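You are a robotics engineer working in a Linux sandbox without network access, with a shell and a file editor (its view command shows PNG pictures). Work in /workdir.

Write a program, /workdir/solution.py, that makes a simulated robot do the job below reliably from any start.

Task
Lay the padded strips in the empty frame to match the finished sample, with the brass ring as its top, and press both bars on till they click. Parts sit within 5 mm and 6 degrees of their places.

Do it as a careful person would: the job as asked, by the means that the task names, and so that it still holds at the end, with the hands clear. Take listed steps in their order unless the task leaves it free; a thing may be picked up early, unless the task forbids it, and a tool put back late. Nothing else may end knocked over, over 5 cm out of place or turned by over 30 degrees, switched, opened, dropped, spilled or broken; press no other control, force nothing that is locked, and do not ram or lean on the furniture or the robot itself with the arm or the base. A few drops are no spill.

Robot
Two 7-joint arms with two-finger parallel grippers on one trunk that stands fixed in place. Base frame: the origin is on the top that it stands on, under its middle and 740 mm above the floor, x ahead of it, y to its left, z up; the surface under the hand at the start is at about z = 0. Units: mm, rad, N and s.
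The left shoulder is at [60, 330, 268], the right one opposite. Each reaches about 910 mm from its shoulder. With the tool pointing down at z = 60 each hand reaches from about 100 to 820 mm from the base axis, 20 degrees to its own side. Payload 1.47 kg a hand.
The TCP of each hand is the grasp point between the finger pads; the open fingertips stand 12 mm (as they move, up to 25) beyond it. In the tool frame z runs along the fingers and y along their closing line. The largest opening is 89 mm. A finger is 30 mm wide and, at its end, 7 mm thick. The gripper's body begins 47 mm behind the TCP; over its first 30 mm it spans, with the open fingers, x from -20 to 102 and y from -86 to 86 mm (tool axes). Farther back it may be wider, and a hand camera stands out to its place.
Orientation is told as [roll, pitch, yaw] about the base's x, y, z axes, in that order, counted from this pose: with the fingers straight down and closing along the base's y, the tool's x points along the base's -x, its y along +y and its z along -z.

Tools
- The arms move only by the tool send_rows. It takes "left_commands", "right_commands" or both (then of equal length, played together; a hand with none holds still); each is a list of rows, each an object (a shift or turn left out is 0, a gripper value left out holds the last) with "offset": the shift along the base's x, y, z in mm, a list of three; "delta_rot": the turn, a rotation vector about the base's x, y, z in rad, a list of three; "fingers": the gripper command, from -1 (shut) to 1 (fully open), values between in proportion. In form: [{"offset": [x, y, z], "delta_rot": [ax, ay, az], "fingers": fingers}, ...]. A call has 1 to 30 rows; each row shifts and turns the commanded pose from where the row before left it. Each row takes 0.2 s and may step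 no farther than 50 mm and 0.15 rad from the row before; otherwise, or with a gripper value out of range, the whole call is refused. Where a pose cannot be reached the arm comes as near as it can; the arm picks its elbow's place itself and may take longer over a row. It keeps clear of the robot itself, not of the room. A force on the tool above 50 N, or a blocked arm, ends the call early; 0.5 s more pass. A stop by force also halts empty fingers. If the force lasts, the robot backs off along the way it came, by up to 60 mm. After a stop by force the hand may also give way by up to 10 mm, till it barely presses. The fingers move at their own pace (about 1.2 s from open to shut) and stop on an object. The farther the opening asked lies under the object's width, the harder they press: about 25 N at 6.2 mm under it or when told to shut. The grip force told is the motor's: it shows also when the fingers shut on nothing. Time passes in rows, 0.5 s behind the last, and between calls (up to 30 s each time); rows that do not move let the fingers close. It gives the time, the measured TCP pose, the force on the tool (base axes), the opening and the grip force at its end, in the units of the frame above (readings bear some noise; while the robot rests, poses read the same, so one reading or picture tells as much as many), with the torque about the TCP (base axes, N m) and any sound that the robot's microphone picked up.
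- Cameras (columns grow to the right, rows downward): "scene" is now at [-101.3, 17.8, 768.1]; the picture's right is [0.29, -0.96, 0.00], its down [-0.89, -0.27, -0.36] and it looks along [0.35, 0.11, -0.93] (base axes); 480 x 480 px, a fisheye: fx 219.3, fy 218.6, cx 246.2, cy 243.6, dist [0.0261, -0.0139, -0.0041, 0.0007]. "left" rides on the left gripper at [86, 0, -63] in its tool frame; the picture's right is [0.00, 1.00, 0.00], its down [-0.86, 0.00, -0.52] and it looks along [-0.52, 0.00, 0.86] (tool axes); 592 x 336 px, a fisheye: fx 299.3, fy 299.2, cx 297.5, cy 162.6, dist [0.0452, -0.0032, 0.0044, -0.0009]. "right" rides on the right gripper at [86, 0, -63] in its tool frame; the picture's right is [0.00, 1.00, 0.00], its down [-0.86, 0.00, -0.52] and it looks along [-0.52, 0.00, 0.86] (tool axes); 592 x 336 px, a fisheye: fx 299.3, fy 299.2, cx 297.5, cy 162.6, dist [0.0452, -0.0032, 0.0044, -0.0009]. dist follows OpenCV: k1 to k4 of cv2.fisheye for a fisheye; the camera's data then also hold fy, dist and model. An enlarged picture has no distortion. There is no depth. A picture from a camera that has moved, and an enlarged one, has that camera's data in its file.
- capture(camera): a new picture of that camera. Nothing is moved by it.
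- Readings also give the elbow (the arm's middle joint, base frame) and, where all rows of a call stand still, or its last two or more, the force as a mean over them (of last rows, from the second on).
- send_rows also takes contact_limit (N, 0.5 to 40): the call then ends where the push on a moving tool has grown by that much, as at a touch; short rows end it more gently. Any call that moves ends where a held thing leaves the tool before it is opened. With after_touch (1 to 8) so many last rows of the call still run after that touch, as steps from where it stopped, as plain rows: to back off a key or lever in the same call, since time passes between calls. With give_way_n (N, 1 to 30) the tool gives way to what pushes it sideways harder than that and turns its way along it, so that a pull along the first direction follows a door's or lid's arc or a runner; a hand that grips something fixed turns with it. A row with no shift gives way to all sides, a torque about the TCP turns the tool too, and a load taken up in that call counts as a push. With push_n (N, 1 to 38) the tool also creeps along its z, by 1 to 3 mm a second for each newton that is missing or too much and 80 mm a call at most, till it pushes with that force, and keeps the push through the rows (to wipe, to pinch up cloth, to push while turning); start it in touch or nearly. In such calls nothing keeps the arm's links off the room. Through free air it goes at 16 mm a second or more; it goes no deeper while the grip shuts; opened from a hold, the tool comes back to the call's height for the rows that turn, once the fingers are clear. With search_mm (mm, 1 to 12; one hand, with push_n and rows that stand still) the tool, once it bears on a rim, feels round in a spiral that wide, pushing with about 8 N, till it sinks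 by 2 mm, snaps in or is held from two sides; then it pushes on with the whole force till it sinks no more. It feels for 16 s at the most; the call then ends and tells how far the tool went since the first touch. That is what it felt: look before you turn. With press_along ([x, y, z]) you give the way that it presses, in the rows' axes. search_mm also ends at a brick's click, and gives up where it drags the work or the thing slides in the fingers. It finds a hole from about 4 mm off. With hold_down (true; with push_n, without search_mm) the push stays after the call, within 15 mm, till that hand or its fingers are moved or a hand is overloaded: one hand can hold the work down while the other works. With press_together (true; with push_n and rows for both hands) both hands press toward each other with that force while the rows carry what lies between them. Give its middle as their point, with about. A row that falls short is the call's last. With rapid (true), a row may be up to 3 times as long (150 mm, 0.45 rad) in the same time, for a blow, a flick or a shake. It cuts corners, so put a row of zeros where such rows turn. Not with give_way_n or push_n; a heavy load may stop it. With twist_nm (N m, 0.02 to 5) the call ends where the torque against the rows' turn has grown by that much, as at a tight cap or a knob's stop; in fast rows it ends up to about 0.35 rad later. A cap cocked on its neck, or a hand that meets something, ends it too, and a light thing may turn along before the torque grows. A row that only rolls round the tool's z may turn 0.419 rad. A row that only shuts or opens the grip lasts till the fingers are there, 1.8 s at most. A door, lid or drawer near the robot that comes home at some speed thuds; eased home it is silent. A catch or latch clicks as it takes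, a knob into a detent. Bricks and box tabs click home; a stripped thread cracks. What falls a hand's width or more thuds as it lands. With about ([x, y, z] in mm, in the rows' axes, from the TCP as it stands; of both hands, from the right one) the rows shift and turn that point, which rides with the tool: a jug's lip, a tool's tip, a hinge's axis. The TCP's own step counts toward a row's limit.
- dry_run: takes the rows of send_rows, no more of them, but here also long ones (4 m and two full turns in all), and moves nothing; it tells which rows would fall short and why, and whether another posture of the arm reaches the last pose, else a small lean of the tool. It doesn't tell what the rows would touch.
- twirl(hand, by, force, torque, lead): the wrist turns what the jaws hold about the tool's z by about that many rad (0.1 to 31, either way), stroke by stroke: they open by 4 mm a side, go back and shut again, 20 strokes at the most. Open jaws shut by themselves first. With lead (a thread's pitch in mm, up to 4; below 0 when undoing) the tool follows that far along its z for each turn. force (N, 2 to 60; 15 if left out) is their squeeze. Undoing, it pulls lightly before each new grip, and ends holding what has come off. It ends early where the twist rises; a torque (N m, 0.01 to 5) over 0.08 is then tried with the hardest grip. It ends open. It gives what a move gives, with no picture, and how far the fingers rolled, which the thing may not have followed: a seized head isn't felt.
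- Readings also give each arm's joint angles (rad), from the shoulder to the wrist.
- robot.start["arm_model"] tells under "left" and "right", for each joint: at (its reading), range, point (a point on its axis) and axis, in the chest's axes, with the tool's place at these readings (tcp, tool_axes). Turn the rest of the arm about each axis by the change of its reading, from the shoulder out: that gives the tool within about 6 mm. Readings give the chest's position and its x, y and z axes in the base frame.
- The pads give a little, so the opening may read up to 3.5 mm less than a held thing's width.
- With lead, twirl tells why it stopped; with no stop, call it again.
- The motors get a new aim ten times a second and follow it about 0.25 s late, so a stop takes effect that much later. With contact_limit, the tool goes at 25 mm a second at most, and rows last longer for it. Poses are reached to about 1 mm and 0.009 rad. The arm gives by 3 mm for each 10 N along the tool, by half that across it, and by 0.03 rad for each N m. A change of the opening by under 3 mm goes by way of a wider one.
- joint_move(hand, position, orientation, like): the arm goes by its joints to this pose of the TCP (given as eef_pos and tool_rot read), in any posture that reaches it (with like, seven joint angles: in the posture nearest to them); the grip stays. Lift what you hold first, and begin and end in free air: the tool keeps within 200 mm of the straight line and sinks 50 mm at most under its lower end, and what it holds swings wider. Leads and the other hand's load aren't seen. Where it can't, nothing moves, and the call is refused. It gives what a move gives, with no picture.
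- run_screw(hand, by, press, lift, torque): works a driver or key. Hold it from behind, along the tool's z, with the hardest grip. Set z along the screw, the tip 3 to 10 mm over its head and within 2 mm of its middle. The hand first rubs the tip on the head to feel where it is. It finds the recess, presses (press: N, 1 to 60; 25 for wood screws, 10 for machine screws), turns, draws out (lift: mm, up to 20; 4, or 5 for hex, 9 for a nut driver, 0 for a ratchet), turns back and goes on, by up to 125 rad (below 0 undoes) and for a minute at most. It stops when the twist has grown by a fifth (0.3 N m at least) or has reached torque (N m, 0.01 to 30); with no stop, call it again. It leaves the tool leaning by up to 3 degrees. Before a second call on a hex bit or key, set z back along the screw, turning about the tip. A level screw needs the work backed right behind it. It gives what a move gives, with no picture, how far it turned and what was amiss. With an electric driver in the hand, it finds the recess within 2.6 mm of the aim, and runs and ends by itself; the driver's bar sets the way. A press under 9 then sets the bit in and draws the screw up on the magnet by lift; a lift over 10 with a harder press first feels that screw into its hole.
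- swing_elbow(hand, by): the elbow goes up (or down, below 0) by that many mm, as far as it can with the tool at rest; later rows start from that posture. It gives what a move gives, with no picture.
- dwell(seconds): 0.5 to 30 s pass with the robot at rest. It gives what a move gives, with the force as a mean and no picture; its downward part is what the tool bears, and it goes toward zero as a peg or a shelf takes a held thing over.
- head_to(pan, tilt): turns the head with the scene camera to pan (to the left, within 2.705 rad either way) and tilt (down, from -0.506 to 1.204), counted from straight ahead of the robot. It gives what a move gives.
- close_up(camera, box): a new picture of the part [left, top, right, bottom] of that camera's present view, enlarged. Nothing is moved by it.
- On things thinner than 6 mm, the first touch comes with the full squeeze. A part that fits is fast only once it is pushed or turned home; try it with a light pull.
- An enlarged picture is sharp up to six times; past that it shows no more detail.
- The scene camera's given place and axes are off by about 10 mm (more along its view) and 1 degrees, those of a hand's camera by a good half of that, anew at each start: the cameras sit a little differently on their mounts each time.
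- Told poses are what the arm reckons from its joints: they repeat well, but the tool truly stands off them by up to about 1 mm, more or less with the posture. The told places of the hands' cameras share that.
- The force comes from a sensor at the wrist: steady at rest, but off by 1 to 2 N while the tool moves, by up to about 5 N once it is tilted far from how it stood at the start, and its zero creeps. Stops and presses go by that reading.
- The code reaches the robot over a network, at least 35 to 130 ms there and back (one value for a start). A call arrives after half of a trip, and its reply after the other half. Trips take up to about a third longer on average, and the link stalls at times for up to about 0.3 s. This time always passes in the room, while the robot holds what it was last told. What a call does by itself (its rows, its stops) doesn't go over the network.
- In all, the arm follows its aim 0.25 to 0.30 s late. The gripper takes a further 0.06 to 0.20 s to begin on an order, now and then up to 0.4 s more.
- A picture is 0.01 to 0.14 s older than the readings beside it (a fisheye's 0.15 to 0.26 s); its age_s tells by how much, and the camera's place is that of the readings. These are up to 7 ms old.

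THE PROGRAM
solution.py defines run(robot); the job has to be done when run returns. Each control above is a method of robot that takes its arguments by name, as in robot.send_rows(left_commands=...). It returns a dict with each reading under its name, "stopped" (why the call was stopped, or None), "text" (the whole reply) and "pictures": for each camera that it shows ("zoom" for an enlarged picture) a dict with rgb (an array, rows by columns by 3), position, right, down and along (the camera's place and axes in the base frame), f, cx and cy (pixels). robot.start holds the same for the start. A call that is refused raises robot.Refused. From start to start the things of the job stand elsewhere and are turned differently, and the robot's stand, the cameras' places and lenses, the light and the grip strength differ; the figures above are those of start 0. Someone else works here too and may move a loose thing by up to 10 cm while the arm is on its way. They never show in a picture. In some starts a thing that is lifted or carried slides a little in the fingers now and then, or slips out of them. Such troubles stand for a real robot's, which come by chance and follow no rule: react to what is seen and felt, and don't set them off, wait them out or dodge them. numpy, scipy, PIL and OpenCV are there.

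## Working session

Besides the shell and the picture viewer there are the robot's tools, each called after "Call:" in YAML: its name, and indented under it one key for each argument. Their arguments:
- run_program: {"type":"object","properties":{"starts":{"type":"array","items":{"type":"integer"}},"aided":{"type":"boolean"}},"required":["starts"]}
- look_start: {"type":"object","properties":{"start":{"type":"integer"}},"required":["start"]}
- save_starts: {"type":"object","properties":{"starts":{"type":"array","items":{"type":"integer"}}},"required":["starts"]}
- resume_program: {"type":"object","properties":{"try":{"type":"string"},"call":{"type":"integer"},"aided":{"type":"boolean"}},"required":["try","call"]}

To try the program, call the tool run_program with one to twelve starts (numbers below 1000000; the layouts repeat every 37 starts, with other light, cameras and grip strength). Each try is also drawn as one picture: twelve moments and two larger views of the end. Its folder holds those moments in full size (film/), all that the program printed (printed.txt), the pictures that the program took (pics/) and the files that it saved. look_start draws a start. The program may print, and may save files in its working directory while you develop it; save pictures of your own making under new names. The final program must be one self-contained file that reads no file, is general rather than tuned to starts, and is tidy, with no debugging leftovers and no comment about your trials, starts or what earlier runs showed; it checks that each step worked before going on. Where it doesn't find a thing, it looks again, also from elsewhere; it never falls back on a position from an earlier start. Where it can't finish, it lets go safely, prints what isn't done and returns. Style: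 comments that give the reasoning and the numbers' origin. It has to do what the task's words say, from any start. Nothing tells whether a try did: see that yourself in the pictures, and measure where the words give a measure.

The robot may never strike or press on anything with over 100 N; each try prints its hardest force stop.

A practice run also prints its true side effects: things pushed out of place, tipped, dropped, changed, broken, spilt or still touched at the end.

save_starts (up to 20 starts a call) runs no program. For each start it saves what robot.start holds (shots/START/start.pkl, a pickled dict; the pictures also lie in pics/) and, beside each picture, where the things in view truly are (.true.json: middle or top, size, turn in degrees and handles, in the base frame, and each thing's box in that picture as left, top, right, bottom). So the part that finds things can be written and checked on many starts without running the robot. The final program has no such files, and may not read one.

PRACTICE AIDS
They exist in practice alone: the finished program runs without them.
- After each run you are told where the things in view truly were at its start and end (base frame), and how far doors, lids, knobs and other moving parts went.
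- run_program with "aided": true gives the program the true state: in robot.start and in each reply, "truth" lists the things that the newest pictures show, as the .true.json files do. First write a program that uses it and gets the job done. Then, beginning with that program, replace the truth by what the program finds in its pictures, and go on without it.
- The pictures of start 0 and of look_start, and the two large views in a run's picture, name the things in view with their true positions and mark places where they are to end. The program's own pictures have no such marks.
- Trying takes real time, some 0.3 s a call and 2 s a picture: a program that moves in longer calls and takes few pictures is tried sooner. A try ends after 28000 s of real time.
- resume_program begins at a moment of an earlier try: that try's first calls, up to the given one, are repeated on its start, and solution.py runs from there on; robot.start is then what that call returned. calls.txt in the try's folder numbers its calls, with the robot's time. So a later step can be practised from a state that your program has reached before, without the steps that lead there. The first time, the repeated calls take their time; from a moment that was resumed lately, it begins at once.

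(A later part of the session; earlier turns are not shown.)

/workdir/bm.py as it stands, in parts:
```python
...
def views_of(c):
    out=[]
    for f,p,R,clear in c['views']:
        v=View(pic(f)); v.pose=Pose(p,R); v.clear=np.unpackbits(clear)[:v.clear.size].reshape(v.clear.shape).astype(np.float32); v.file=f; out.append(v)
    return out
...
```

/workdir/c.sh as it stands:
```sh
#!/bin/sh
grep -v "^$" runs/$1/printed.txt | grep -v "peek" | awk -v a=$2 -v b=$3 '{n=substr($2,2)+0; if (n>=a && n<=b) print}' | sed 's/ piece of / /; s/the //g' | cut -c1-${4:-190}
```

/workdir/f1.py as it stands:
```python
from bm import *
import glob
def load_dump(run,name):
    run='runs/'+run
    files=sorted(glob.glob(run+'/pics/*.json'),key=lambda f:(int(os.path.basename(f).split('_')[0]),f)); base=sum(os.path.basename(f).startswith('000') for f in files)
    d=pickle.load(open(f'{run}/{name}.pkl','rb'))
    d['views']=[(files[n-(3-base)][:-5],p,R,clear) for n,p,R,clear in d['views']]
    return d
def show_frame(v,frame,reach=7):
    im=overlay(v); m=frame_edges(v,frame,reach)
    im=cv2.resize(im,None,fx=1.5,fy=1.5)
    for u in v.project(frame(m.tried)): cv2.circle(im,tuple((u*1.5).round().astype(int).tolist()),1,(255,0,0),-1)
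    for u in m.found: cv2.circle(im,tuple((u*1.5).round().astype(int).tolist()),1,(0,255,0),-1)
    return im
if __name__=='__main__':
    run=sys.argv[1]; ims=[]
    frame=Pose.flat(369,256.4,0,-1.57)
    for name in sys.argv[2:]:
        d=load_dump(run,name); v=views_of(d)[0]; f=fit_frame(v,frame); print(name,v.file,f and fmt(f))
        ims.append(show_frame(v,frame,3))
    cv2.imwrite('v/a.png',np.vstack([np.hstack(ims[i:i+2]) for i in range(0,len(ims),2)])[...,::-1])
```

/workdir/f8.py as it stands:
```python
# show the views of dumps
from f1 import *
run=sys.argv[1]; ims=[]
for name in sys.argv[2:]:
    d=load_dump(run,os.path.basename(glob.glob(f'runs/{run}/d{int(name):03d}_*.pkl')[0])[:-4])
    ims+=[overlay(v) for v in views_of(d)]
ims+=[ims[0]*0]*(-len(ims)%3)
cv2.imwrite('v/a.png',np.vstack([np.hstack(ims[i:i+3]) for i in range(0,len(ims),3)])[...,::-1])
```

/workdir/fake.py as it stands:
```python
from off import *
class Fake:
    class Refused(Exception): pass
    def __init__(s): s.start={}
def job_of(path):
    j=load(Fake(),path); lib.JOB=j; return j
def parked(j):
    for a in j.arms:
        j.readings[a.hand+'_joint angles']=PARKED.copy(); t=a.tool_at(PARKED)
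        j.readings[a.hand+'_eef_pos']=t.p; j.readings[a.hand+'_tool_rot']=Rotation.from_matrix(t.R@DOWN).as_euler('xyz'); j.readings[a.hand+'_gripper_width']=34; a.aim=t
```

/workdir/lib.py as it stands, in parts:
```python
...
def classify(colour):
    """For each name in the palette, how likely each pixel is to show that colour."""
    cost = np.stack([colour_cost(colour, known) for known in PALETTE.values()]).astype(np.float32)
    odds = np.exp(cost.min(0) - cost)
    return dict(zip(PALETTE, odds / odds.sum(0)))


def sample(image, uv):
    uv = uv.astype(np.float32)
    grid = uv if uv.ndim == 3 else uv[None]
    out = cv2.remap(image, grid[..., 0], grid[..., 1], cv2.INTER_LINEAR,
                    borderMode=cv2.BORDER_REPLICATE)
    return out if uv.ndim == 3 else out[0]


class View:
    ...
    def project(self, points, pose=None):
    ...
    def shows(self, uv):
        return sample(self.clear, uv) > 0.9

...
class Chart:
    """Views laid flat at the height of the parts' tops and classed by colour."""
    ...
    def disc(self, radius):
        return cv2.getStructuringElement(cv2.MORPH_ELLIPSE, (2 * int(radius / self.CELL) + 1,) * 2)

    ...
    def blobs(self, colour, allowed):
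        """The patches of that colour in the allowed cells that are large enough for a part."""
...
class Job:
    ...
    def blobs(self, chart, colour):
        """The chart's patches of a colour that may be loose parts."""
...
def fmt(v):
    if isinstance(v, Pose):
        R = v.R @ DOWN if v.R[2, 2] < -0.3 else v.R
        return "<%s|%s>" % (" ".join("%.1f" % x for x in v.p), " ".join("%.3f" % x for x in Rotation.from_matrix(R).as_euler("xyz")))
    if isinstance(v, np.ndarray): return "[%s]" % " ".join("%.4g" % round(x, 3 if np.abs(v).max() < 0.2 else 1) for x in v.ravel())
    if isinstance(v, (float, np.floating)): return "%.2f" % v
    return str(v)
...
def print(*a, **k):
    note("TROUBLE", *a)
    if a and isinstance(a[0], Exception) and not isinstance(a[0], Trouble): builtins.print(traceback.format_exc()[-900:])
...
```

```bash
cd /workdir; grep -E " #(102|110|118|131|147|211) locate" runs/036_start73/printed.txt | sed 's/np.int64//g; s/0.000 0.000 //g' | cut -c1-900; OMP_NUM_THREADS=1 python3 f8.py 036_start73 114 124 215; sed -n 1,290p src/c_see.py
```

```text
 153 #102 locate the white piece of 172 mm ('<211.8 285.8 13.0|1.454>', '155.42', '0.26', (1)) ('<70.2 6.1 13.0|1.061>', '172.00', '0.85', (-1)) ('<232.7 477.9 13.0|2.978>', '172.00', '0.51', (-1)) ('<240.6 346.8 13.0|0.040>', '172.00', '0.53', (-1)) ('<254.2 333.9 33.0|0.037>', '172.00', '0.51', (-1)) ('<269.3 274.0 13.0|1.470>', '88.53', '0.59', (1)) ('<270.9 266.1 33.0|1.495>', '84.60', '0.59', (1))
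 164 #110 locate the white piece of 172 mm ('<65.0 13.2 13.0|0.943>', '172.00', '0.19', (-1)) ('<275.6 219.7 13.0|1.609>', '172.00', '0.54', (-1)) ('<246.7 194.4 33.0|1.664>', '172.00', '0.48', (-1))
 174 #118 locate the white piece of 172 mm ('<273.1 230.3 13.0|1.557>', '173.20', '0.63', (1)) ('<273.7 230.6 13.0|1.570>', '173.63', '0.52', (1)) ('<265.9 228.4 33.0|1.565>', '152.92', '0.62', (1)) ('<318.4 250.1 13.0|1.524>', '179.84', '0.80', (1)) ('<301.9 243.1 33.0|1.518>', '161.39', '0.74', (1))
 198 #131 locate the white piece of 172 mm ('<279.6 224.0 12.7|1.567>', '176.58', '0.60', (1)) ('<302.9 241.7 13.0|1.469>', '200.99', '0.32', (1)) ('<307.5 231.2 33.0|1.446>', '178.72', '0.46', (1)) ('<303.5 224.0 13.0|1.720>', '175.86', '0.27', (1)) ('<304.0 215.5 33.0|1.790>', '155.17', '0.33', (1)) ('<295.5 241.0 13.0|1.381>', '202.00', '0.33', (1)) ('<307.5 230.9 33.0|1.446>', '177.28', '0.48', (1))
 226 #147 locate the white piece of 172 mm ('<279.5 232.5 13.7|1.594>', '182.82', '0.63', (1)) ('<304.8 239.1 13.0|1.521>', '186.48', '0.35', (1)) ('<310.9 242.3 33.0|1.510>', '175.51', '0.45', (1)) ('<397.2 449.0 13.0|-3.031>', '172.00', '0.87', (-1)) ('<346.1 164.5 13.0|2.962>', '173.29', '0.40', (1)) ('<355.3 173.4 33.0|2.987>', '170.13', '0.42', (1))
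 337 #211 locate the white piece of 172 mm ('<307.0 240.1 33.0|1.527>', '176.41', '0.45', (1)) ('<278.4 233.1 13.0|1.603>', '179.63', '0.58', (1)) ('<270.1 234.9 33.0|1.595>', '169.84', '0.63', (1)) ('<318.0 244.2 13.0|1.524>', '175.80', '0.84', (1)) ('<307.0 247.1 33.0|1.520>', '163.46', '0.84', (1))

# ---------------------------------------------------------------------------- seeing

# Colours as log(R/G), log(B/G) and log G, less those of the table's wood in the same picture:
# that takes out each camera's cast and exposure. Measured on the parts' upper faces.
CLOTHS = {"red": (0.78, 0.30, -0.77), "orange": (0.61, -0.03, -0.41), "pink": (0.21, 0.36, -0.12),
          "yellow": (-0.02, -0.56, 0.10), "green": (-0.60, -0.13, -0.19),
          "teal": (-0.78, 0.29, -0.24), "blue": (-0.40, 0.71, -0.41),
          "cream": (-0.12, 0.13, 0.23), "white": (-0.19, 0.29, 0.36)}
PALETTE = {**CLOTHS, "brown": (0.08, 0.07, -0.49), "wood": (0, 0, 0), "tray": (-0.22, 0.30, -0.45)}
BACKING, SHADED_BACKING = (-0.12, 0.20, 0.0), (-0.07, 0.11)
# The two pale cloths are hardly told from the backing but by their checks, this many mm apart.
CHECKS = {"white": 5.05, "cream": 6.1}
GREY = np.array(CLOTHS["white"][:2])


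def colour_cost(colour, known, shade=0.35):
    """How unlike a known colour each pixel is, as minus a log likelihood.

    Shade and glare wash a colour out toward grey and change its brightness, but keep its hue,
    so the hue is held to most strictly.
    """
    strength = np.linalg.norm(known[:2] - GREY)
    u = (known[:2] - GREY) / strength if strength > 0.1 else unit(-GREY)
    a, b = colour[..., 0] - known[0], colour[..., 1] - known[1]
    along, across = 0.04 + 0.2 * strength, 0.025 + 0.05 * strength
    return (((a * u[0] + b * u[1]) / along) ** 2 + ((a * u[1] - b * u[0]) / across) ** 2
            + ((colour[..., 2] - known[2]) / shade) ** 2) / 2 + np.log(along * across)


def classify(colour):
    """For each name in the palette, how likely each pixel is to show that colour."""
    cost = np.stack([colour_cost(colour, known) for known in PALETTE.values()]).astype(np.float32)
    odds = np.exp(cost.min(0) - cost)
    return dict(zip(PALETTE, odds / odds.sum(0)))


def sample(image, uv):
    uv = uv.astype(np.float32)
    grid = uv if uv.ndim == 3 else uv[None]
    out = cv2.remap(image, grid[..., 0], grid[..., 1], cv2.INTER_LINEAR,
                    borderMode=cv2.BORDER_REPLICATE)
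    return out if uv.ndim == 3 else out[0]


class View:
    """A picture with its camera; mount corrects where the camera is told to be."""

    def __init__(self, picture, mount=np.zeros(6)):
        self.rgb = picture["rgb"].astype(np.float32)
        axes = np.stack([picture[k] for k in ("right", "down", "along")], 1)
        self.told = Pose(picture["position"], Rotation.from_matrix(axes).as_matrix())
        self.pose = self.told.nudged(mount)
        self.f = np.array([picture["f"], picture.get("fy", picture["f"])])
        self.centre = np.array([picture["cx"], picture["cy"]])
        self.dist = picture.get("dist")
        self.clear = np.ones(self.rgb.shape[:2], np.float32)
        self.clear[[0, 1, -2, -1]] = self.clear[:, [0, 1, -2, -1]] = 0
        # The added 6 keeps the grain of dark pixels from swamping their ratios.
        log = np.log(cv2.GaussianBlur(self.rgb, (0, 0), 0.8) + 6)
        colour = np.stack([log[..., 0] - log[..., 1], log[..., 2] - log[..., 1], log[..., 1]], -1)
        self.colour = colour - self.wood(colour[::3, ::3].reshape(-1, 3))

    @staticmethod
    def wood(pixels):
        """The wood is the commonest bright colour whose blue lacks 1.5 times what its red gains."""
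        a, b, light = pixels.T
        near = (b < -0.15) & (b > -0.55) & (np.abs(a + 0.65 * b) < 0.08) & (light > 4.4)
        wood = np.array([0.2, -0.3, 4.9], np.float32)
        for _ in range(3):
            if near.sum() > 100:
                wood = np.median(pixels[near], 0)
            near = (np.hypot(a - wood[0], b - wood[1]) < 0.07) & (light > 4.4)
        return wood

    def project(self, points, pose=None):
        pose = pose or self.pose
        q = (points - pose.p) @ pose.R
        if self.dist is None:
            return self.centre + self.f * q[..., :2] / np.maximum(q[..., 2:], 1)
        r = np.hypot(q[..., 0], q[..., 1]) + 1e-9
        angle = np.arctan2(r, q[..., 2])
        bent = angle * np.polyval([*self.dist[::-1], 1], angle ** 2)
        return self.centre + self.f * q[..., :2] * (bent / r)[..., None]

    def shows(self, uv):
        return sample(self.clear, uv) > 0.9

    def pixels_per_mm(self, point):
        return self.f[0] / np.linalg.norm(point - self.pose.p)

    def covered(self, points):
        """The pixels that a convex body with these points covers."""
        mask = np.zeros(self.clear.shape, np.uint8)
        points = points[unit(points - self.pose.p) @ self.pose.R[:, 2] > 0.15]
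        if len(points) > 2:
            cv2.fillConvexPoly(mask, cv2.convexHull(self.project(points).round().astype(np.int32)), 1)
        return mask > 0

    def block(self, points):
        """Leaves out what a convex body with these points hides."""
        self.clear = np.where(self.covered(points), np.float32(0), self.clear)

    def block_box(self, pose, low, high):
        self.block(pose(box_points(low, high, 5)))

    def block_balls(self, centres, radii):
        for centre, radius in zip(centres, radii):
            # The balls right at the camera stand for its own mount, which it doesn't see.
            if np.linalg.norm(centre - self.pose.p) > radius + 60:
                self.block(centre + radius * BALL)

    def edges(self, like, image, uv, normal, reach):
        """Along each normal, the point within reach pixels where like falls from 1 to 0.

        Gives these points and how clear each fall is. The colours say which edge it is; the
        image's slope there says where it is, to a part of a pixel.
        """
        t = np.arange(-np.ceil(reach) - 5, np.ceil(reach) + 5.01, 0.5)
        line = uv[:, None] + t[None, :, None] * normal[:, None]
        aside = (normal[:, ::-1] * (1, -1))[:, None]
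        total = np.cumsum(np.mean([sample(like, line + k * aside) for k in (-1.5, 0, 1.5)], 0), 1)
        values = np.atleast_3d(np.mean([sample(image, line + k * aside) for k in (-1.5, 0, 1.5)], 0))
        i = np.arange(10, len(t) - 10)
        fall = (total[:, i - 1] - total[:, i - 9] - total[:, i + 8] + total[:, i]) / 8
        best = (fall * (1 - 0.3 * (t[i] / reach) ** 2)).argmax(1)
        rows = np.arange(len(uv))
        around = values[rows[:, None], i[best][:, None] + np.arange(-5, 6)]
        slope = np.linalg.norm(around[:, 2:] - around[:, :-2], axis=-1)
        slope = np.maximum(slope - 0.5 * slope.max(1, keepdims=True), 0) + 1e-6
        found = t[i[best]] + 0.5 * slope @ np.arange(-4, 5) / slope.sum(1)
        return uv + found[:, None] * normal, fall[rows, best]


class Edges:
    """Points on a body's edges, matched with where one view shows those edges."""

    def __init__(self, view, like, image, pose, points, along, inward, reach):
        uv = view.project(pose(points))
        normal = unit(view.project(pose(points + 0.1 * along)) - uv)[:, ::-1] * (1, -1)
        inside = view.project(pose(points + 0.1 * inward)) - uv
        normal *= -np.sign((inside * normal).sum(1))[:, None]
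        shown = view.shows(uv - 3 * normal) & view.shows(uv + 3 * normal)
        self.view, self.tried = view, points[shown]
        found, clear = view.edges(like, image, uv, normal, reach)
        good = shown & (clear > 0.3)
        self.points, self.found, self.normal = points[good], found[good], normal[good]

    def misses(self, pose, camera=None, stretch=1.0):
        uv = self.view.project(pose(self.points * (stretch, 1, 1)), camera)
        return ((uv - self.found) * self.normal).sum(1)

    def support(self, pose, camera=None, stretch=1.0):
        """The share of the edges in view that were found about where the body has them."""
        allowed = max(1.5, 0.8 * self.view.pixels_per_mm(pose.p))
        close = np.exp(-(self.misses(pose, camera, stretch) / allowed) ** 2)
        return close.sum() / max(len(self.tried), 6)


def backing_stands_out(part, eye):
    return eye[2] < part.waist and not part.is_bar and part.colour not in CHECKS


def silhouette(part, eye):
    """The edges that bound a part's coloured faces as seen from eye, in its own axes.

    Gives points on them, their directions, directions into the colour, and the whole outline.
    """
    vertices = np.vstack([part.body, part.foot]) if part.is_bar else part.body
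    rays = vertices - eye
    w = unit(-eye)
    u = unit(np.cross(w, np.eye(3)[np.abs(w).argmin()]))
    flat = np.stack([rays @ u, rays @ np.cross(w, u)], 1) / np.maximum(rays @ w, 1)[:, None]
    order = cv2.convexHull(flat.astype(np.float32) * 1e3, returnPoints=False).ravel()
    hull, in_body = vertices[order], order < len(part.body)
    # A line from a bar's cap to its stem only spans the step between them.
    sides = [(a, b, -(a + b)) for a, b, real in
             zip(hull, np.roll(hull, 1, 0), in_body == np.roll(in_body, 1)) if real]
    if backing_stands_out(part, eye):
        # The grey backing is in view: the colour ends at its near edges, not at the pad's far ones.
        sides = [s for s in sides if max(s[0][2], s[1][2]) > part.waist + 3.1]
        x, y, z = part.foot[-1]
        for s in (1, -1):
            if s * eye[0] > x or not sides:
                sides.append((np.array([s * x, -y, z]), np.array([s * x, y, z]), s * X + Z))
            if s * eye[1] > y:
                sides.append((np.array([-x, s * y, z]), np.array([x, s * y, z]), s * Y + Z))
    rows = []
    for a, b, inward in sides:
        # Ends are short but alone tell the place along the part, so they are sampled closer.
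        length = np.linalg.norm(b - a)
        count = int(min(length / 2, 6 + length / 8) + 0.4)
        rows += [(a + (b - a) * (k + 0.5) / count, (b - a) / length, unit(inward))
                 for k in range(count)]
    outline = np.concatenate([np.linspace(a, b, 6) for a, b in zip(hull, np.roll(hull, -1, 0))])
    return (*np.reshape(rows or [(X, Y, Z)], (-1, 3, 3)).transpose(1, 0, 2), outline)


def own_share(colours, own, other):
    """For each of the colours, its share among the own pixels against that among the others."""
    shape = np.array([64, 64, 32])
    bins = np.clip((colours + (1.2, 1.2, 2.4)) / (0.04, 0.04, 0.13), 0, shape - 1)
    bins = np.ravel_multi_index(bins.astype(int).T, shape)

    def share(weights):
        count = np.bincount(bins, weights, shape.prod()).astype(np.float32).reshape(shape)
        return gaussian_filter(count / (count.sum() + 10), 0.75, truncate=3).ravel()[bins]

    own, other = share(own), share(other)
    return own / (own + other + 2e-5)


def own_colours(view, part, pose):
    """How much each pixel looks like the inside of the part's outline rather than its surround."""
    eye = pose.inv()(view.pose.p)
    inside = np.zeros(view.clear.shape, np.uint8)
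    cv2.fillPoly(inside, [view.project(pose(silhouette(part, eye)[3])).round().astype(np.int32)], 1)
    if backing_stands_out(part, eye):
        inside[view.covered(pose(box_points(part.foot[0], part.foot[-1], 5)))] = 0
    band = max(5.0, 9 * view.pixels_per_mm(pose.p))
    away = cv2.distanceTransform(1 - inside, cv2.DIST_L2, 3)
    near = away < 2 * band + 8
    own, other = cv2.erode(inside, np.ones((3, 3))), (away > 1.5) & (away < band)
    like = np.zeros(inside.shape, np.float32)
    like[near] = own_share(view.colour[near], (own * view.clear)[near], (other * view.clear)[near])
    return like


@dataclass
class Fit:
    pose: Pose
    length: float = 0.0
    score: float = 0.0      # the share of the part's outline or area that the views bear out
    ends: tuple = (0, 0)    # for each end, the share that is found; -1 where no view shows it


def fit_part(views, part, guess, spread, reaches, stretch=1e-4):
    """Fits the part's outline to the views, looking within each of reaches (mm) in turn.

    spread tells how far it may shift along and turn about its own axes from guess, and
    stretch by what share its length may differ.
    """
    def match(view, pose, reach):
        points, along, inward, _ = silhouette(part, pose.inv()(view.pose.p))
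        pixels = max(2.0, reach * view.pixels_per_mm(pose.p))
        return Edges(view, own_colours(view, part, pose), view.rgb, pose, points, along, inward, pixels)

    x = np.zeros(7)
    for reach in reaches:
        matches = [match(view, guess.nudged(x[:6]), reach) for view in views]
        if sum(len(m.points) for m in matches) < 10:
            return Fit(guess)
        x = solve(lambda y: np.concatenate([m.misses(guess.nudged(y[:6]), stretch=1 + y[6])
                                            for m in matches]), x, (*spread, stretch))
    pose = guess.nudged(x[:6])
    score = np.mean([m.support(pose, None, 1 + x[6]) for m in matches])
    # End faces lie in shade, so they are found less exactly; 4 mm still tells parts apart.
    matches, ends = [match(view, pose, 4) for view in views], []
    for side in (1, -1):
        counts = [[(side * points[:, 0] > part.half[0] - 3.2).sum() for points in (m.points, m.tried)]
                  for m in matches]
        ends.append(max([found / tried for found, tried in counts if tried >= 5], default=-1))
    return Fit(pose, part.size[0] * (1 + x[6]), score, ends)


def levelled(views, part, fit, grounds):
    """The fit held to lying flat at one of these heights, where it nearly says so already.

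    An outline tells little about how a part is rolled, and the pads don't quite square it.
    A bar's is the less sure, as its stem can't be told from the shadow under its cap.
    """
    pose = fit.pose
    own_up = max([X, -X] + [roll[2] for roll in part.rolls], key=lambda up: up @ pose.R[2])
    up, normal = np.abs(own_up).argmax(), pose.R @ own_up
    roll, height = (0.32, 6) if part.is_bar else (0.22, 4.5)
    # With one end on a tray it would rise by the tray's height or more over its length.
    rise = 0 if up == 0 else abs(pose.R[2, 0]) * part.size[0]
    if normal[2] < np.cos(roll) or rise > 0.55 * TRAY:
        return fit
    R, upward = Rotation.align_vectors([Z], [normal])[0].as_matrix() @ pose.R, np.arange(3) == up
    spread = (*np.where(upward, 0.2, 3), *np.where(upward, 0.05, 0.002))
    best = (0.7 * fit.score, fit)
    for guess in (part.resting(*pose.p[:2], R, ground) for ground in grounds):
        if abs(guess.p[2] - pose.p[2]) < height:
            flat = fit_part(views, part, guess, spread, (2.5, 1.5))
            flat.pose.p[2] = guess.p[2]
            best = max(best, (flat.score, flat), key=lambda b: b[0])
    return best[1]
```

View /workdir/v/a.png

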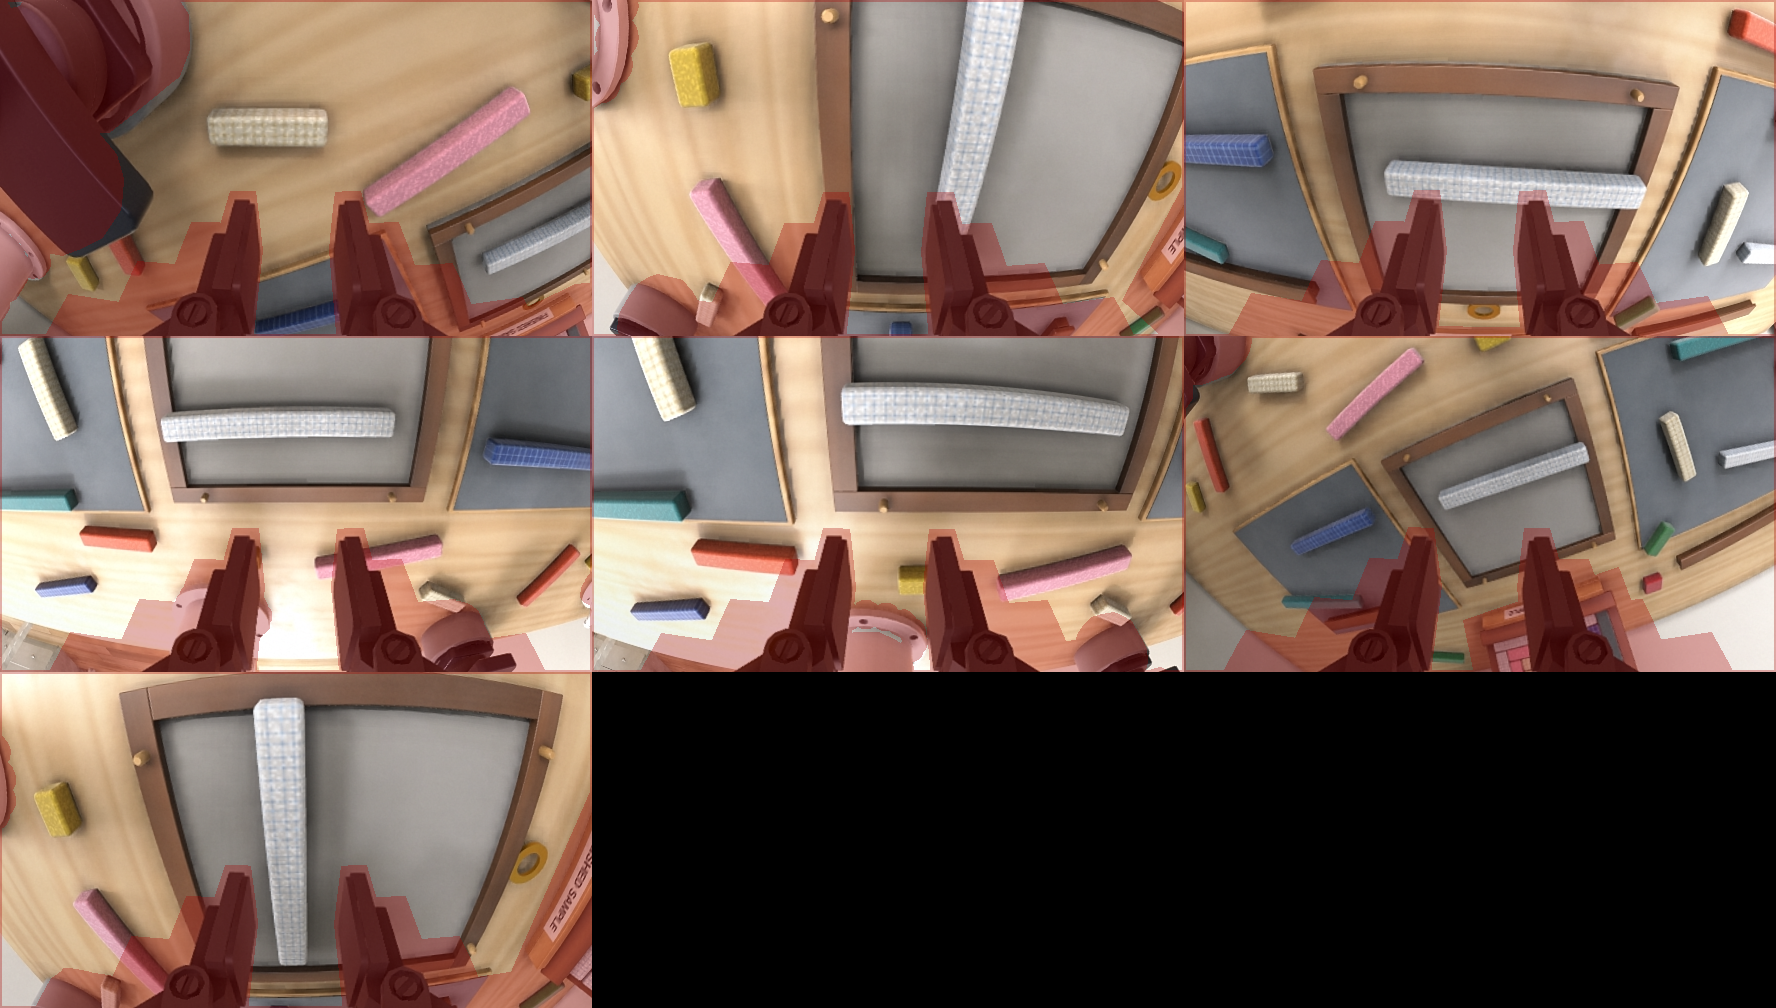

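```bash
cd /workdir; sed -n 1,135p src/d_chart.py; cat off.py bm.py | head -80
```

```text
@dataclass
class Blob:
    """A patch of one colour on a chart, taken as a rectangle."""
    pose: Pose
    length: float
    cut: bool     # it runs into ground that wasn't seen, so it may be longer
    view: View


class Chart:
    """Views laid flat at the height of the parts' tops and classed by colour."""

    CELL, HEIGHT = 2.5, 16.0

    def __init__(self, views, low, high):
        xs, ys = (np.arange(a, b, self.CELL) for a, b in zip(low, high))
        self.points = np.stack([*np.meshgrid(xs, ys, indexing="ij"),
                                np.full((len(xs), len(ys)), self.HEIGHT)], -1)
        self.views, self.source = views, np.zeros(self.points.shape[:2], int)
        self.like, best = {}, np.full(self.source.shape, np.inf)
        # Each view has its own exposure, so they are classed first and joined afterward.
        for i, view in enumerate(views):
            uv = view.project(self.points)
            off_middle = np.linalg.norm(uv / view.clear.shape[::-1] - 0.5, axis=-1)
            take = view.shows(uv) & (off_middle < best)
            best[take], self.source[take] = off_middle[take], i
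            for name, like in self.classed(sample(view.colour, uv), view.shows(uv)).items():
                self.like[name] = np.where(take, like, self.like.get(name, np.float32(0)))
        self.seen = best < np.inf

    def classed(self, colour, seen):
        # Shadows are taken out by the brightness of the wood within about 50 mm.
        wood = (classify(colour)["wood"] > 0.9) * seen.astype(np.float32)
        colour[..., 2] -= (cv2.GaussianBlur(wood * colour[..., 2], (0, 0), 20)
                           / (cv2.GaussianBlur(wood, (0, 0), 20) + 0.02))
        like = classify(colour)
        # Pale cloth differs from felt, trays and walls only in being narrow: it is either
        # brighter than what lies on both sides of it, or it has wood on both sides.
        bare = cv2.morphologyEx(like["wood"], cv2.MORPH_OPEN, self.disc(8))
        brighter, on_wood = (cv2.morphologyEx(np.where(seen, image, 1).astype(np.float32),
                                              cv2.MORPH_TOPHAT, self.disc(20))
                             for image in (colour[..., 2], 1 - bare))
        pale = like["white"] + like.pop("cream")
        like["white"] = np.maximum(pale * (brighter > 0.1), (pale + like["tray"]) * (on_wood > 0.5))
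        # Warm light on a wall can come nearer to wood than to any other colour, but not this near.
        like["table"] = np.float32(np.hypot(colour[..., 0], colour[..., 1]) < 0.075)
        return like

    def disc(self, radius):
        return cv2.getStructuringElement(cv2.MORPH_ELLIPSE, (2 * int(radius / self.CELL) + 1,) * 2)

    def within(self, pose, half, margin=0.0):
        return box_distance(pose.inv()(self.points)[..., :2], -half[:2], half[:2]) < margin

    def at(self, image, points):
        """What an image of the chart's cells holds at these points."""
        return sample(image, (points - self.points[0, 0])[..., 1::-1] / self.CELL)

    def blobs(self, colour, allowed):
        """The patches of that colour in the allowed cells that are large enough for a part."""
        mask = ((self.like[colour] > 0.4) & allowed).astype(np.uint8)
        # Where two colours meet, their blend makes a thin line of a third; opening drops it.
        mask = cv2.morphologyEx(cv2.medianBlur(mask, 3), cv2.MORPH_OPEN, self.disc(5))
        count, label = cv2.connectedComponents(mask)
        rim = cv2.dilate((~self.seen).astype(np.uint8), self.disc(6)) > 0
        found = []
        for cells in (np.argwhere(label == i) for i in range(1, count)):
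            while len(cells) * self.CELL ** 2 > 300:
                xy = self.points[tuple(cells.T)][:, :2].astype(np.float32)
                own = np.ones(len(xy), bool)
                if min(cv2.minAreaRect(xy)[1]) > 65:
                    own = self.fullest_band(xy)
                (x, y), (a, b), angle = cv2.minAreaRect(xy[own])
                pose = Pose.flat(x, y, self.HEIGHT, np.radians(angle + 90 * (b > a)))
                view = self.views[np.bincount(self.source[tuple(cells[own].T)]).argmax()]
                # Seen at a slant, a part's end face adds to its length.
                sight = pose.inv()(view.pose.p)
                length = max(a, b) - 0.6 * HIGH * abs(sight[0] / sight[2])
                if own.sum() * self.CELL ** 2 > 300:
                    found.append(Blob(pose, length, rim[tuple(cells[own].T)].sum() > 5, view))
                cells = cells[~own]
        return found

    @staticmethod
    def fullest_band(xy):
        """Of parts that touch, the longest: the points in the fullest straight band of 40 mm."""
        bands = []
        for angle in np.arange(0, np.pi, 0.05):
            across = xy @ (np.cos(angle), np.sin(angle))
            middles = np.arange(across.min(), across.max(), 4)
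            bands.append(max(np.abs(across - middles[:, None]) < 20, key=np.sum))
        return max(bands, key=np.sum)

    def find_frame(self):
        """The brown square with the brass ring outside one side; its y points to the ring."""
        brown = self.like["brown"] - 0.3 * self.seen.astype(np.float32)
        grid = np.arange(-130, 130.1, self.CELL)
        grid = np.stack([*np.meshgrid(grid, grid, indexing="ij"), np.zeros((len(grid),) * 2)], -1)
        best = (0.35, None)
        for yaw in np.arange(0, np.pi / 2, 0.045):
            out = np.abs(np.abs(grid @ turn(Z, yaw)).max(-1) - (INNER + OUTER) / 2)
            kernel = (out < 7) / (out < 7).sum() - 0.5 * ((out > 12) & (out < 20)) / (out < 8).sum()
            match = cv2.filter2D(brown, -1, kernel, borderType=cv2.BORDER_CONSTANT)
            if match.max() > best[0]:
                best = (match.max(), Pose.flat(*self.points.reshape(-1, 3)[match.argmax(), :2], 0, yaw))
        if best[1] is None:
            return None
        turns = [best[1] @ Pose.flat(0, 0, 0, k * np.pi / 2) for k in range(4)]
        brass = [self.like["yellow"][self.within(t @ Pose(Y * RING), np.array([16, 16]))].sum()
                 for t in turns]
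        return turns[np.argmax(brass)], max(brass) > 2 * sorted(brass)[-2] + 8

    def find_walls(self):
        """Whatever borders the table behind and at its sides, as three boxes."""
        top = cv2.morphologyEx(cv2.medianBlur(self.like["table"], 5), cv2.MORPH_OPEN, self.disc(18)) > 0
        # Nearer the robot a wooden floor shows beside the table, so only its far half counts.
        xy = self.points[top & (self.points[..., 0] > 480)][:, :2]
        # Each edge is the median of the outermost points in bands of 20 mm across it.
        def edge(across, along):
            bands = (along // 20).astype(int)
            return np.array([(along[bands == b].mean(), across[bands == b].max())
                             for b in np.unique(bands)]).T
        along, far = edge(*xy.T)
        table = Pose.flat(0, 0, 0, -np.arctan(theilslopes(far, along)[0]))
        x, y = (xy @ table.R[:2, :2]).T
        far, left, right = (np.median(edge(*way)[1]) for way in ((x, y), (y, x), (-y, x)))
        return [(table, (far, -3e3, -1e3), (3e3, 3e3, 3e3)),
                (table, (-3e3, -3e3, -1e3), (3e3, -right, 3e3)),
                (table, (250, left, -1e3), (3e3, 3e3, 3e3))]


def frame_edges(view, frame, reach, covered=()):
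    """Matches the rails' upper edges that stand out against what lies beyond them.
from lib import *
from dev import *
import lib
CAM=Pose((86,0,-63),np.array([[0,1,0],[-0.857,0,-0.515],[-0.515,0,0.857]]).T)
def hv(run,n,w,st=None):
    st=st or pickle.load(open(f'{run}/prep.pkl','rb'))
    p=pics(run,'%03d_*'%n)[0]; h=0 if 'left' in p['file'] else 1
    v=View(p,st['arms'][h][0]); tool=v.told@CAM.inv(); y,tip=w/2,fingertip(w)
    for s, (x, thick, back) in itertools.product((1, -1), ((16, 9, -1), (16, 19, 16),(18, 30, 36), (20, 45, 52))):
        v.block_box(tool, (-x, s * (y - 0.5), -45), (x, s * (y + thick), tip - back))
    v.tool=tool
    return v
def draw(v,part,pose,like=False,size=400):
    P,A,I,O=silhouette(part,pose.inv()(v.pose.p)); L=own_colours(v,part,pose)
    m=Edges(v,L,pose,P,A,I,max(2,1.5*v.pixels_per_mm(pose.p)))
    im=v.rgb.astype(np.uint8) if not like else np.dstack([L*255]*3).astype(np.uint8)
    uv=v.project(pose(O)); lo=np.maximum(uv.min(0)-20,0).astype(int); hi=np.minimum(uv.max(0)+20,im.shape[1::-1]).astype(int)
    if (hi-lo).min()<5: return np.zeros((10,10,3),np.uint8)
    k=size/(hi-lo).max(); im=cv2.resize(im[lo[1]:hi[1],lo[0]:hi[0]],None,fx=k,fy=k,interpolation=cv2.INTER_CUBIC)
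    f=lambda u:tuple(((u-lo+0.5)*k).astype(int).tolist())
    for u in v.project(pose(P)): cv2.circle(im,f(u),1,(255,0,0),-1)
    for u in m.found: cv2.circle(im,f(u),1,(0,255,0),-1)
    return im
print=builtins.print
# benchmark helpers
from off import *
import json,sys
C=pickle.load(open('cases.pkl','rb'))
def pic(f):
    c=json.load(open(f+'.json')); c={k:(np.array(v) if isinstance(v,list) else v) for k,v in c.items()}
    c['rgb']=cv2.imread(f+'.png')[...,::-1].copy(); return c
def views_of(c):
    out=[]
    for f,p,R,clear in c['views']:
        v=View(pic(f)); v.pose=Pose(p,R); v.clear=np.unpackbits(clear)[:v.clear.size].reshape(v.clear.shape).astype(np.float32); v.file=f; out.append(v)
    return out
def part_of(c): return Part(c['colour'],c['size'],None)
def overlay(v,part=None,pose=None,col=(255,0,0),im=None):
    if im is None:
        im=v.rgb.copy(); im[v.clear==0]=im[v.clear==0]*0.7+(50,0,0); im=im.clip(0,255).astype(np.uint8).copy()
    if pose is not None:
        O=silhouette(part,pose.inv()(v.pose.p))[3]
        for u in v.project(pose(O)): cv2.circle(im,tuple(u.round().astype(int).tolist()),0,col,-1)
    return im
if __name__=='__main__':
    ims=[]
    for i in map(int,sys.argv[1:]):
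        c=C[i]; print(i,c['run'],c['call'],c['colour'],c['size'][0],c['T'] and (c['T']['centre'],c['T']['yaw'],c['T']['tilt']),c['other'] and c['other']['size'][0])
        V=views_of(c); row=[overlay(v,part_of(c),Pose(*c['guess'])) for v in V]
        ims+=row+[row[0]*0]*(3-len(row))
    sheet(ims,3)
```

```bash
cd /workdir; cat > j5.py <<'E'
from f1 import *
from fake import *
run='036_start73'; ims=[]
for n in (114,121,134,150,160,176,190,208):
    d=load_dump(run,'d%03d_fit'%n); v=views_of(d)[0]
    ch=Chart([v],np.array([310,240])-150,np.array([310,240])+150)
    uv=v.project(ch.points); colour=sample(v.colour,uv); seen=v.shows(uv)
    wood = (classify(colour)["wood"] > 0.9) * seen.astype(np.float32)
    br=cv2.morphologyEx(np.where(seen, colour[...,2], 1).astype(np.float32),cv2.MORPH_TOPHAT, ch.disc(20))
    row=[sample(v.rgb,uv)*seen[...,None], np.dstack([ch.like['white']*255]*3), np.dstack([np.clip(br,0,0.8)*318]*3)]
    ch.like['b']=ch.like['white']*(br>0.3); row.append(np.dstack([ch.like['b']*255]*3))
    print(n,[(fmt(b.pose),round(b.length)) for b in ch.blobs('b',seen|True)])
    ims.append(np.vstack(row))
cv2.imwrite('v/a.png',cv2.resize(np.hstack(ims).clip(0,255).astype(np.uint8),None,fx=1.5,fy=1.5)[...,::-1])
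E
OMP_NUM_THREADS=1 python3 j5.py
```

```text
114 [('<267.2 215.8 16.0|0.000 0.000 1.893>', 22), ('<331.7 203.8 16.0|0.000 0.000 1.480>', 69)]
121 [('<306.2 381.2 16.0|0.000 0.000 3.142>', 150), ('<315.4 202.5 16.0|0.000 0.000 1.525>', 90), ('<320.0 305.0 16.0|0.000 0.000 1.571>', 69)]
134 [('<310.0 255.0 16.0|0.000 0.000 1.571>', 183), ('<315.0 143.8 16.0|0.000 0.000 3.142>', 23)]
150 [('<263.8 355.0 16.0|0.000 0.000 0.000>', 32), ('<310.0 245.0 16.0|0.000 0.000 1.571>', 173)]
160 [('<303.8 380.0 16.0|0.000 0.000 0.000>', 137), ('<305.8 264.4 16.0|0.000 0.000 1.713>', 200), ('<289.4 352.2 16.0|0.000 0.000 2.723>', 73), ('<356.2 351.2 16.0|0.000 0.000 3.142>', 29)]
176 [('<312.5 256.2 16.0|0.000 0.000 1.571>', 182)]
190 [('<263.8 357.5 16.0|0.000 0.000 0.000>', 32), ('<311.2 242.5 16.0|0.000 0.000 1.571>', 171), ('<343.8 382.5 16.0|0.000 0.000 3.142>', 46)]
208 [('<325.0 380.0 16.0|0.000 0.000 0.000>', 181), ('<268.8 348.7 16.0|0.000 0.000 0.000>', 27), ('<311.2 258.7 16.0|0.000 0.000 1.571>', 187)]
```

View /workdir/v/a.png

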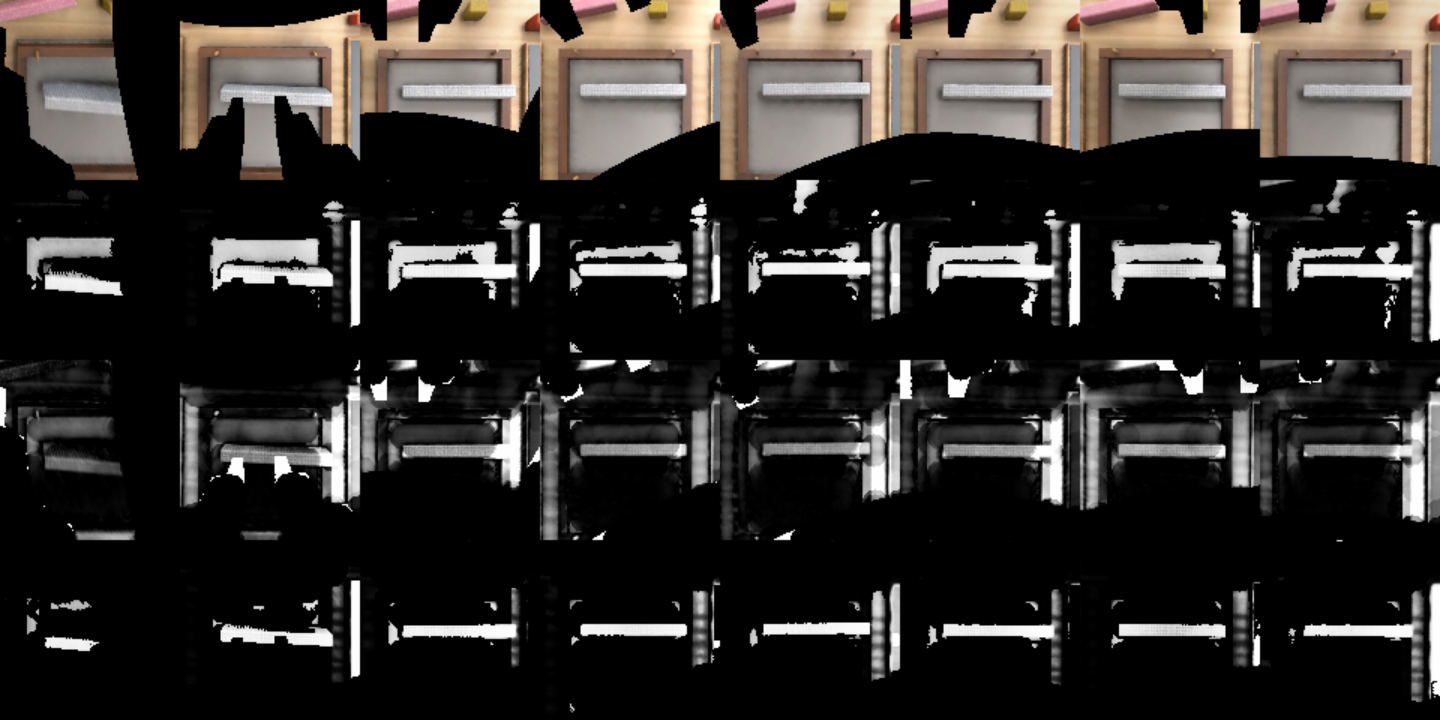

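```bash
cd /workdir; ./c.sh 036_start73 250 295 210 | grep -v "    way \| look "; echo; ./c.sh 036_start73 350 400 210 | grep -v "    way \| look "; echo; ./c.sh 036_start73 880 905 210 | grep -v "    way \| look "; echo;  ./c.sh 036_start58 255 300 210 | grep -v "    way "
```

```text
 400 #258 press 3.00 high=0.00 force=[-0.5 0.3 0.5]
 401 #259 saved 0 real=554.53
 412 #265 locate white 152 mm ('<408.7 584.4 13.0|0.000 0.000 1.378>', '156.79', '0.80', np.int64(1)) ('<408.5 584.3 13.0|0.000 0.000 1.379>', '156.76', '0.84', np.int64(1))
 418 #269 fit white 152 mm <412.2 584.7 17.0|0.000 0.001 1.385> q=0.85 L=150.97 o=0.81 e=[1 1] truth=None
 425 #272 grip left <411.0 577.3 45.7|0.000 0.002 1.387> want=[410.8 576.9 45.1] width=0.00 direct=True skew=False
 426 #273 TROUBLE fingers shut to 0.0 mm on white 152 mm
 433 #277 locate white 152 mm ('<421.6 596.4 17.0|0.000 0.000 1.421>', '158.33', '0.12', np.int64(1)) ('<338.1 528.4 13.0|0.000 0.000 1.328>', '152.00', '0.74', np.int64(-1)) ('<352.0 581.5 13.0|0.000 0.000 1.3
 438 #281 fit white 152 mm <355.1 576.5 17.0|0.000 0.001 1.335> q=0.86 L=153.85 o=0.94 e=[1 1] truth=None
 443 #284 grip left <356.9 584.3 45.8|-0.005 0.000 -1.803> want=[357 584.3 45.1] width=19.60 direct=True skew=False
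 451 #291 in hand <-8.1 0.0 28.8|0.000 0.000 3.142> <-7.8 -0.2 28.9|0.000 0.006 -3.137> sure=0.94
 451 #291 frame <351.4 230.7 0.0|0.000 0.000 -1.573>
 451 #291 lay <358.8 144.5 43.9|-0.000 0.006 -3.140> rise=1.20 tight=False aside=3.50

 545 #353 press 3.00 high=-0.10 force=[0.6 0.5 1.4]
 546 #354 saved 3 real=727.62
 549 #357 locate cream 92 mm ('<357.3 441.6 13.0|0.000 0.000 0.206>', '95.94', '0.71', np.int64(1)) ('<357.3 441.5 13.0|0.000 0.000 0.205>', '96.06', '0.92', np.int64(1))
 555 #361 fit cream 92 mm <356.6 444.9 17.0|-0.001 0.001 0.207> q=0.91 L=92.54 o=0.87 e=[1 1] truth=None
 561 #364 grip left <356.5 445.1 45.7|0.002 -0.005 -2.938> want=[356.6 444.9 45.1] width=19.60 direct=True skew=False
 568 #371 in hand <0.2 0.0 28.7|0.000 0.000 3.142> <-0.4 -0.0 28.3|0.000 0.006 3.133> sure=0.93
 568 #371 frame <351.1 230.0 0.0|0.000 0.000 -1.571>
 568 #371 lay <305.1 219.8 43.3|-0.000 0.006 1.562> rise=6.41 tight=False aside=3.50
 572 #373 lower <308.9 223.1 57.4|0.000 0.004 1.559> met=14.08 force=[0.5 0.5 0.5]
 572 #373 TROUBLE cream 92 mm met something 14.1 mm too high
 580 #381 in hand <-0.4 -0.0 28.3|0.000 0.006 3.133> <-0.1 0.2 28.2|0.000 0.009 3.132> sure=0.95
 580 #381 frame <351.3 230.1 0.0|0.000 0.000 -1.571>
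 580 #381 lay <305.5 220.2 43.2|-0.000 0.009 1.561> rise=6.54 tight=False aside=9
 589 #387 end <304.7 219.9 50.1|0.000 0.014 1.562> want=[305.1 219.8 49.8] force=[0.5 0.4 0.8] turn=[0.005 -0 -0.001]
 595 #391 press 3.00 high=0.40 force=[0.6 0.4 1.6]
 596 #392 saved 4 real=790.93
 600 #395 locate cream 72 mm ('<97.2 53.1 13.0|0.000 0.000 1.041>', '70.79', '0.87', np.int64(1)) ('<97.1 53.1 13.0|0.000 0.000 1.041>', '70.81', '0.87', np.int64(1))

1332 #884 grip right <438.2 281.3 50.3|0.012 0.035 -1.595> want=[438 281.2 50.4] width=19.60 direct=True skew=False
1336 #888 in hand <-49.4 -0.0 28.5|0.000 0.000 3.142> <-49.8 0.1 29.1|-0.001 0.001 -3.141> sure=0.88
1336 #888 frame <351.2 229.7 0.0|0.000 0.000 -1.581>
1336 #888 lay <437.5 278.6 44.1|0.001 0.001 -1.580> rise=6.02 tight=True aside=9
1336 #889     send_rows ['right hand out of reach, approached as far as arm can: row 4 (row 4: arm is stretched; short by 5.0 mm and 0.0 rad)']
1338 #889 TROUBLE right arm fell short: None
1342 #893 in hand <-49.8 0.1 29.1|-0.001 0.001 -3.141> <-49.8 -0.1 29.6|-0.001 0.002 -3.138> sure=0.88
1342 #893 frame <351.2 229.6 0.0|0.000 0.000 -1.580>
1342 #893 lay <437.5 278.6 44.7|0.001 0.002 -1.576> rise=5.46 tight=True aside=9
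1342 #894     send_rows ['right hand out of reach, approached as far as arm can: row 4 (row 4: arm is stretched; short by 6.0 mm and 0.0 rad)']
1344 #894 TROUBLE right arm fell short: None
1345 #895 set down [350 -60 4.3] <368.9 -14.0 38.7|0.001 0.002 -1.960> way=0
1355 #899 down <369.2 -13.6 47.1|0.003 -0.002 -1.962> want=[368.9 -14 38.7] force=[-1.2 -0.7 1.2]
1362 #904 locate teal 192 mm ('<345.7 -57.3 9.0|0.000 0.000 1.177>', '204.54', '0.97', np.int64(1)) ('<347.5 -58.2 13.0|0.000 0.000 1.176>', '199.40', '0.96', np.int64(1))

 360 #255 end <312.4 -273.8 50.1|0.001 0.016 1.522> want=[312.2 -273.8 50.1] force=[0.1 -0.1 0.1] turn=[0.002 -0.001 -0.003]
 366 #259 press 3.00 high=0.20 force=[0.1 0.1 1]
 367 #260 saved 4 real=524.47
 367 #260 look right z=250.00 slant=0.50 side=0.45 across=0.45
 378 #266 locate cream 72 mm ('<187.1 385.7 13.0|0.000 0.000 0.002>', '110.05', '0.43', np.int64(1)) ('<157.9 386.4 13.0|0.000 0.000 3.127>', '116.48', '0.43', np.int64(-1))
 378 #266 look left z=250.00 slant=0.50 side=0.45 across=0.45
 382 #268 TROUBLE left arm finds no free way
 382 #268 look right z=250.00 slant=0.50 side=0.45 across=0.67
 396 #272 locate cream 72 mm ('<202.5 385.0 13.0|0.000 0.000 0.217>', '62.11', '0.23', np.int64(1))
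 396 #272 look left z=250.00 slant=0.50 side=-0.45 across=0.63
 400 #274 TROUBLE left arm finds no free way
 400 #274 look left z=250.00 slant=0.50 side=-0.45 across=0.61
 416 #277 locate cream 72 mm ('<248.5 432.2 13.0|0.000 0.000 0.457>', '42.32', '0.56', np.int64(1))
 416 #277 look right z=250.00 slant=0.50 side=0.45 across=0.45
 426 #282 locate cream 72 mm ('<187.4 386.3 13.0|0.000 0.000 0.005>', '110.50', '0.43', np.int64(1)) ('<156.8 386.7 13.0|0.000 0.000 -0.013>', '118.82', '0.40', np.int64(-1))
 426 #282 TROUBLE cream 72 mm isn't where it seemed to be
 439 #291 look right z=170.00 slant=0.50 side=-0.45 across=0.50
 442 #294 locate cream 72 mm ('<150.8 -420.1 13.0|0.000 0.000 2.727>', '68.34', '0.83', np.int64(1)) ('<150.8 -420.0 13.0|0.000 0.000 2.727>', '68.36', '0.83', np.int64(1))
 447 #298 fit cream 72 mm <151.7 -419.8 9.0|-0.000 -0.001 2.713> q=0.79 L=70.23 o=0.73 e=[1 1] truth=None
```

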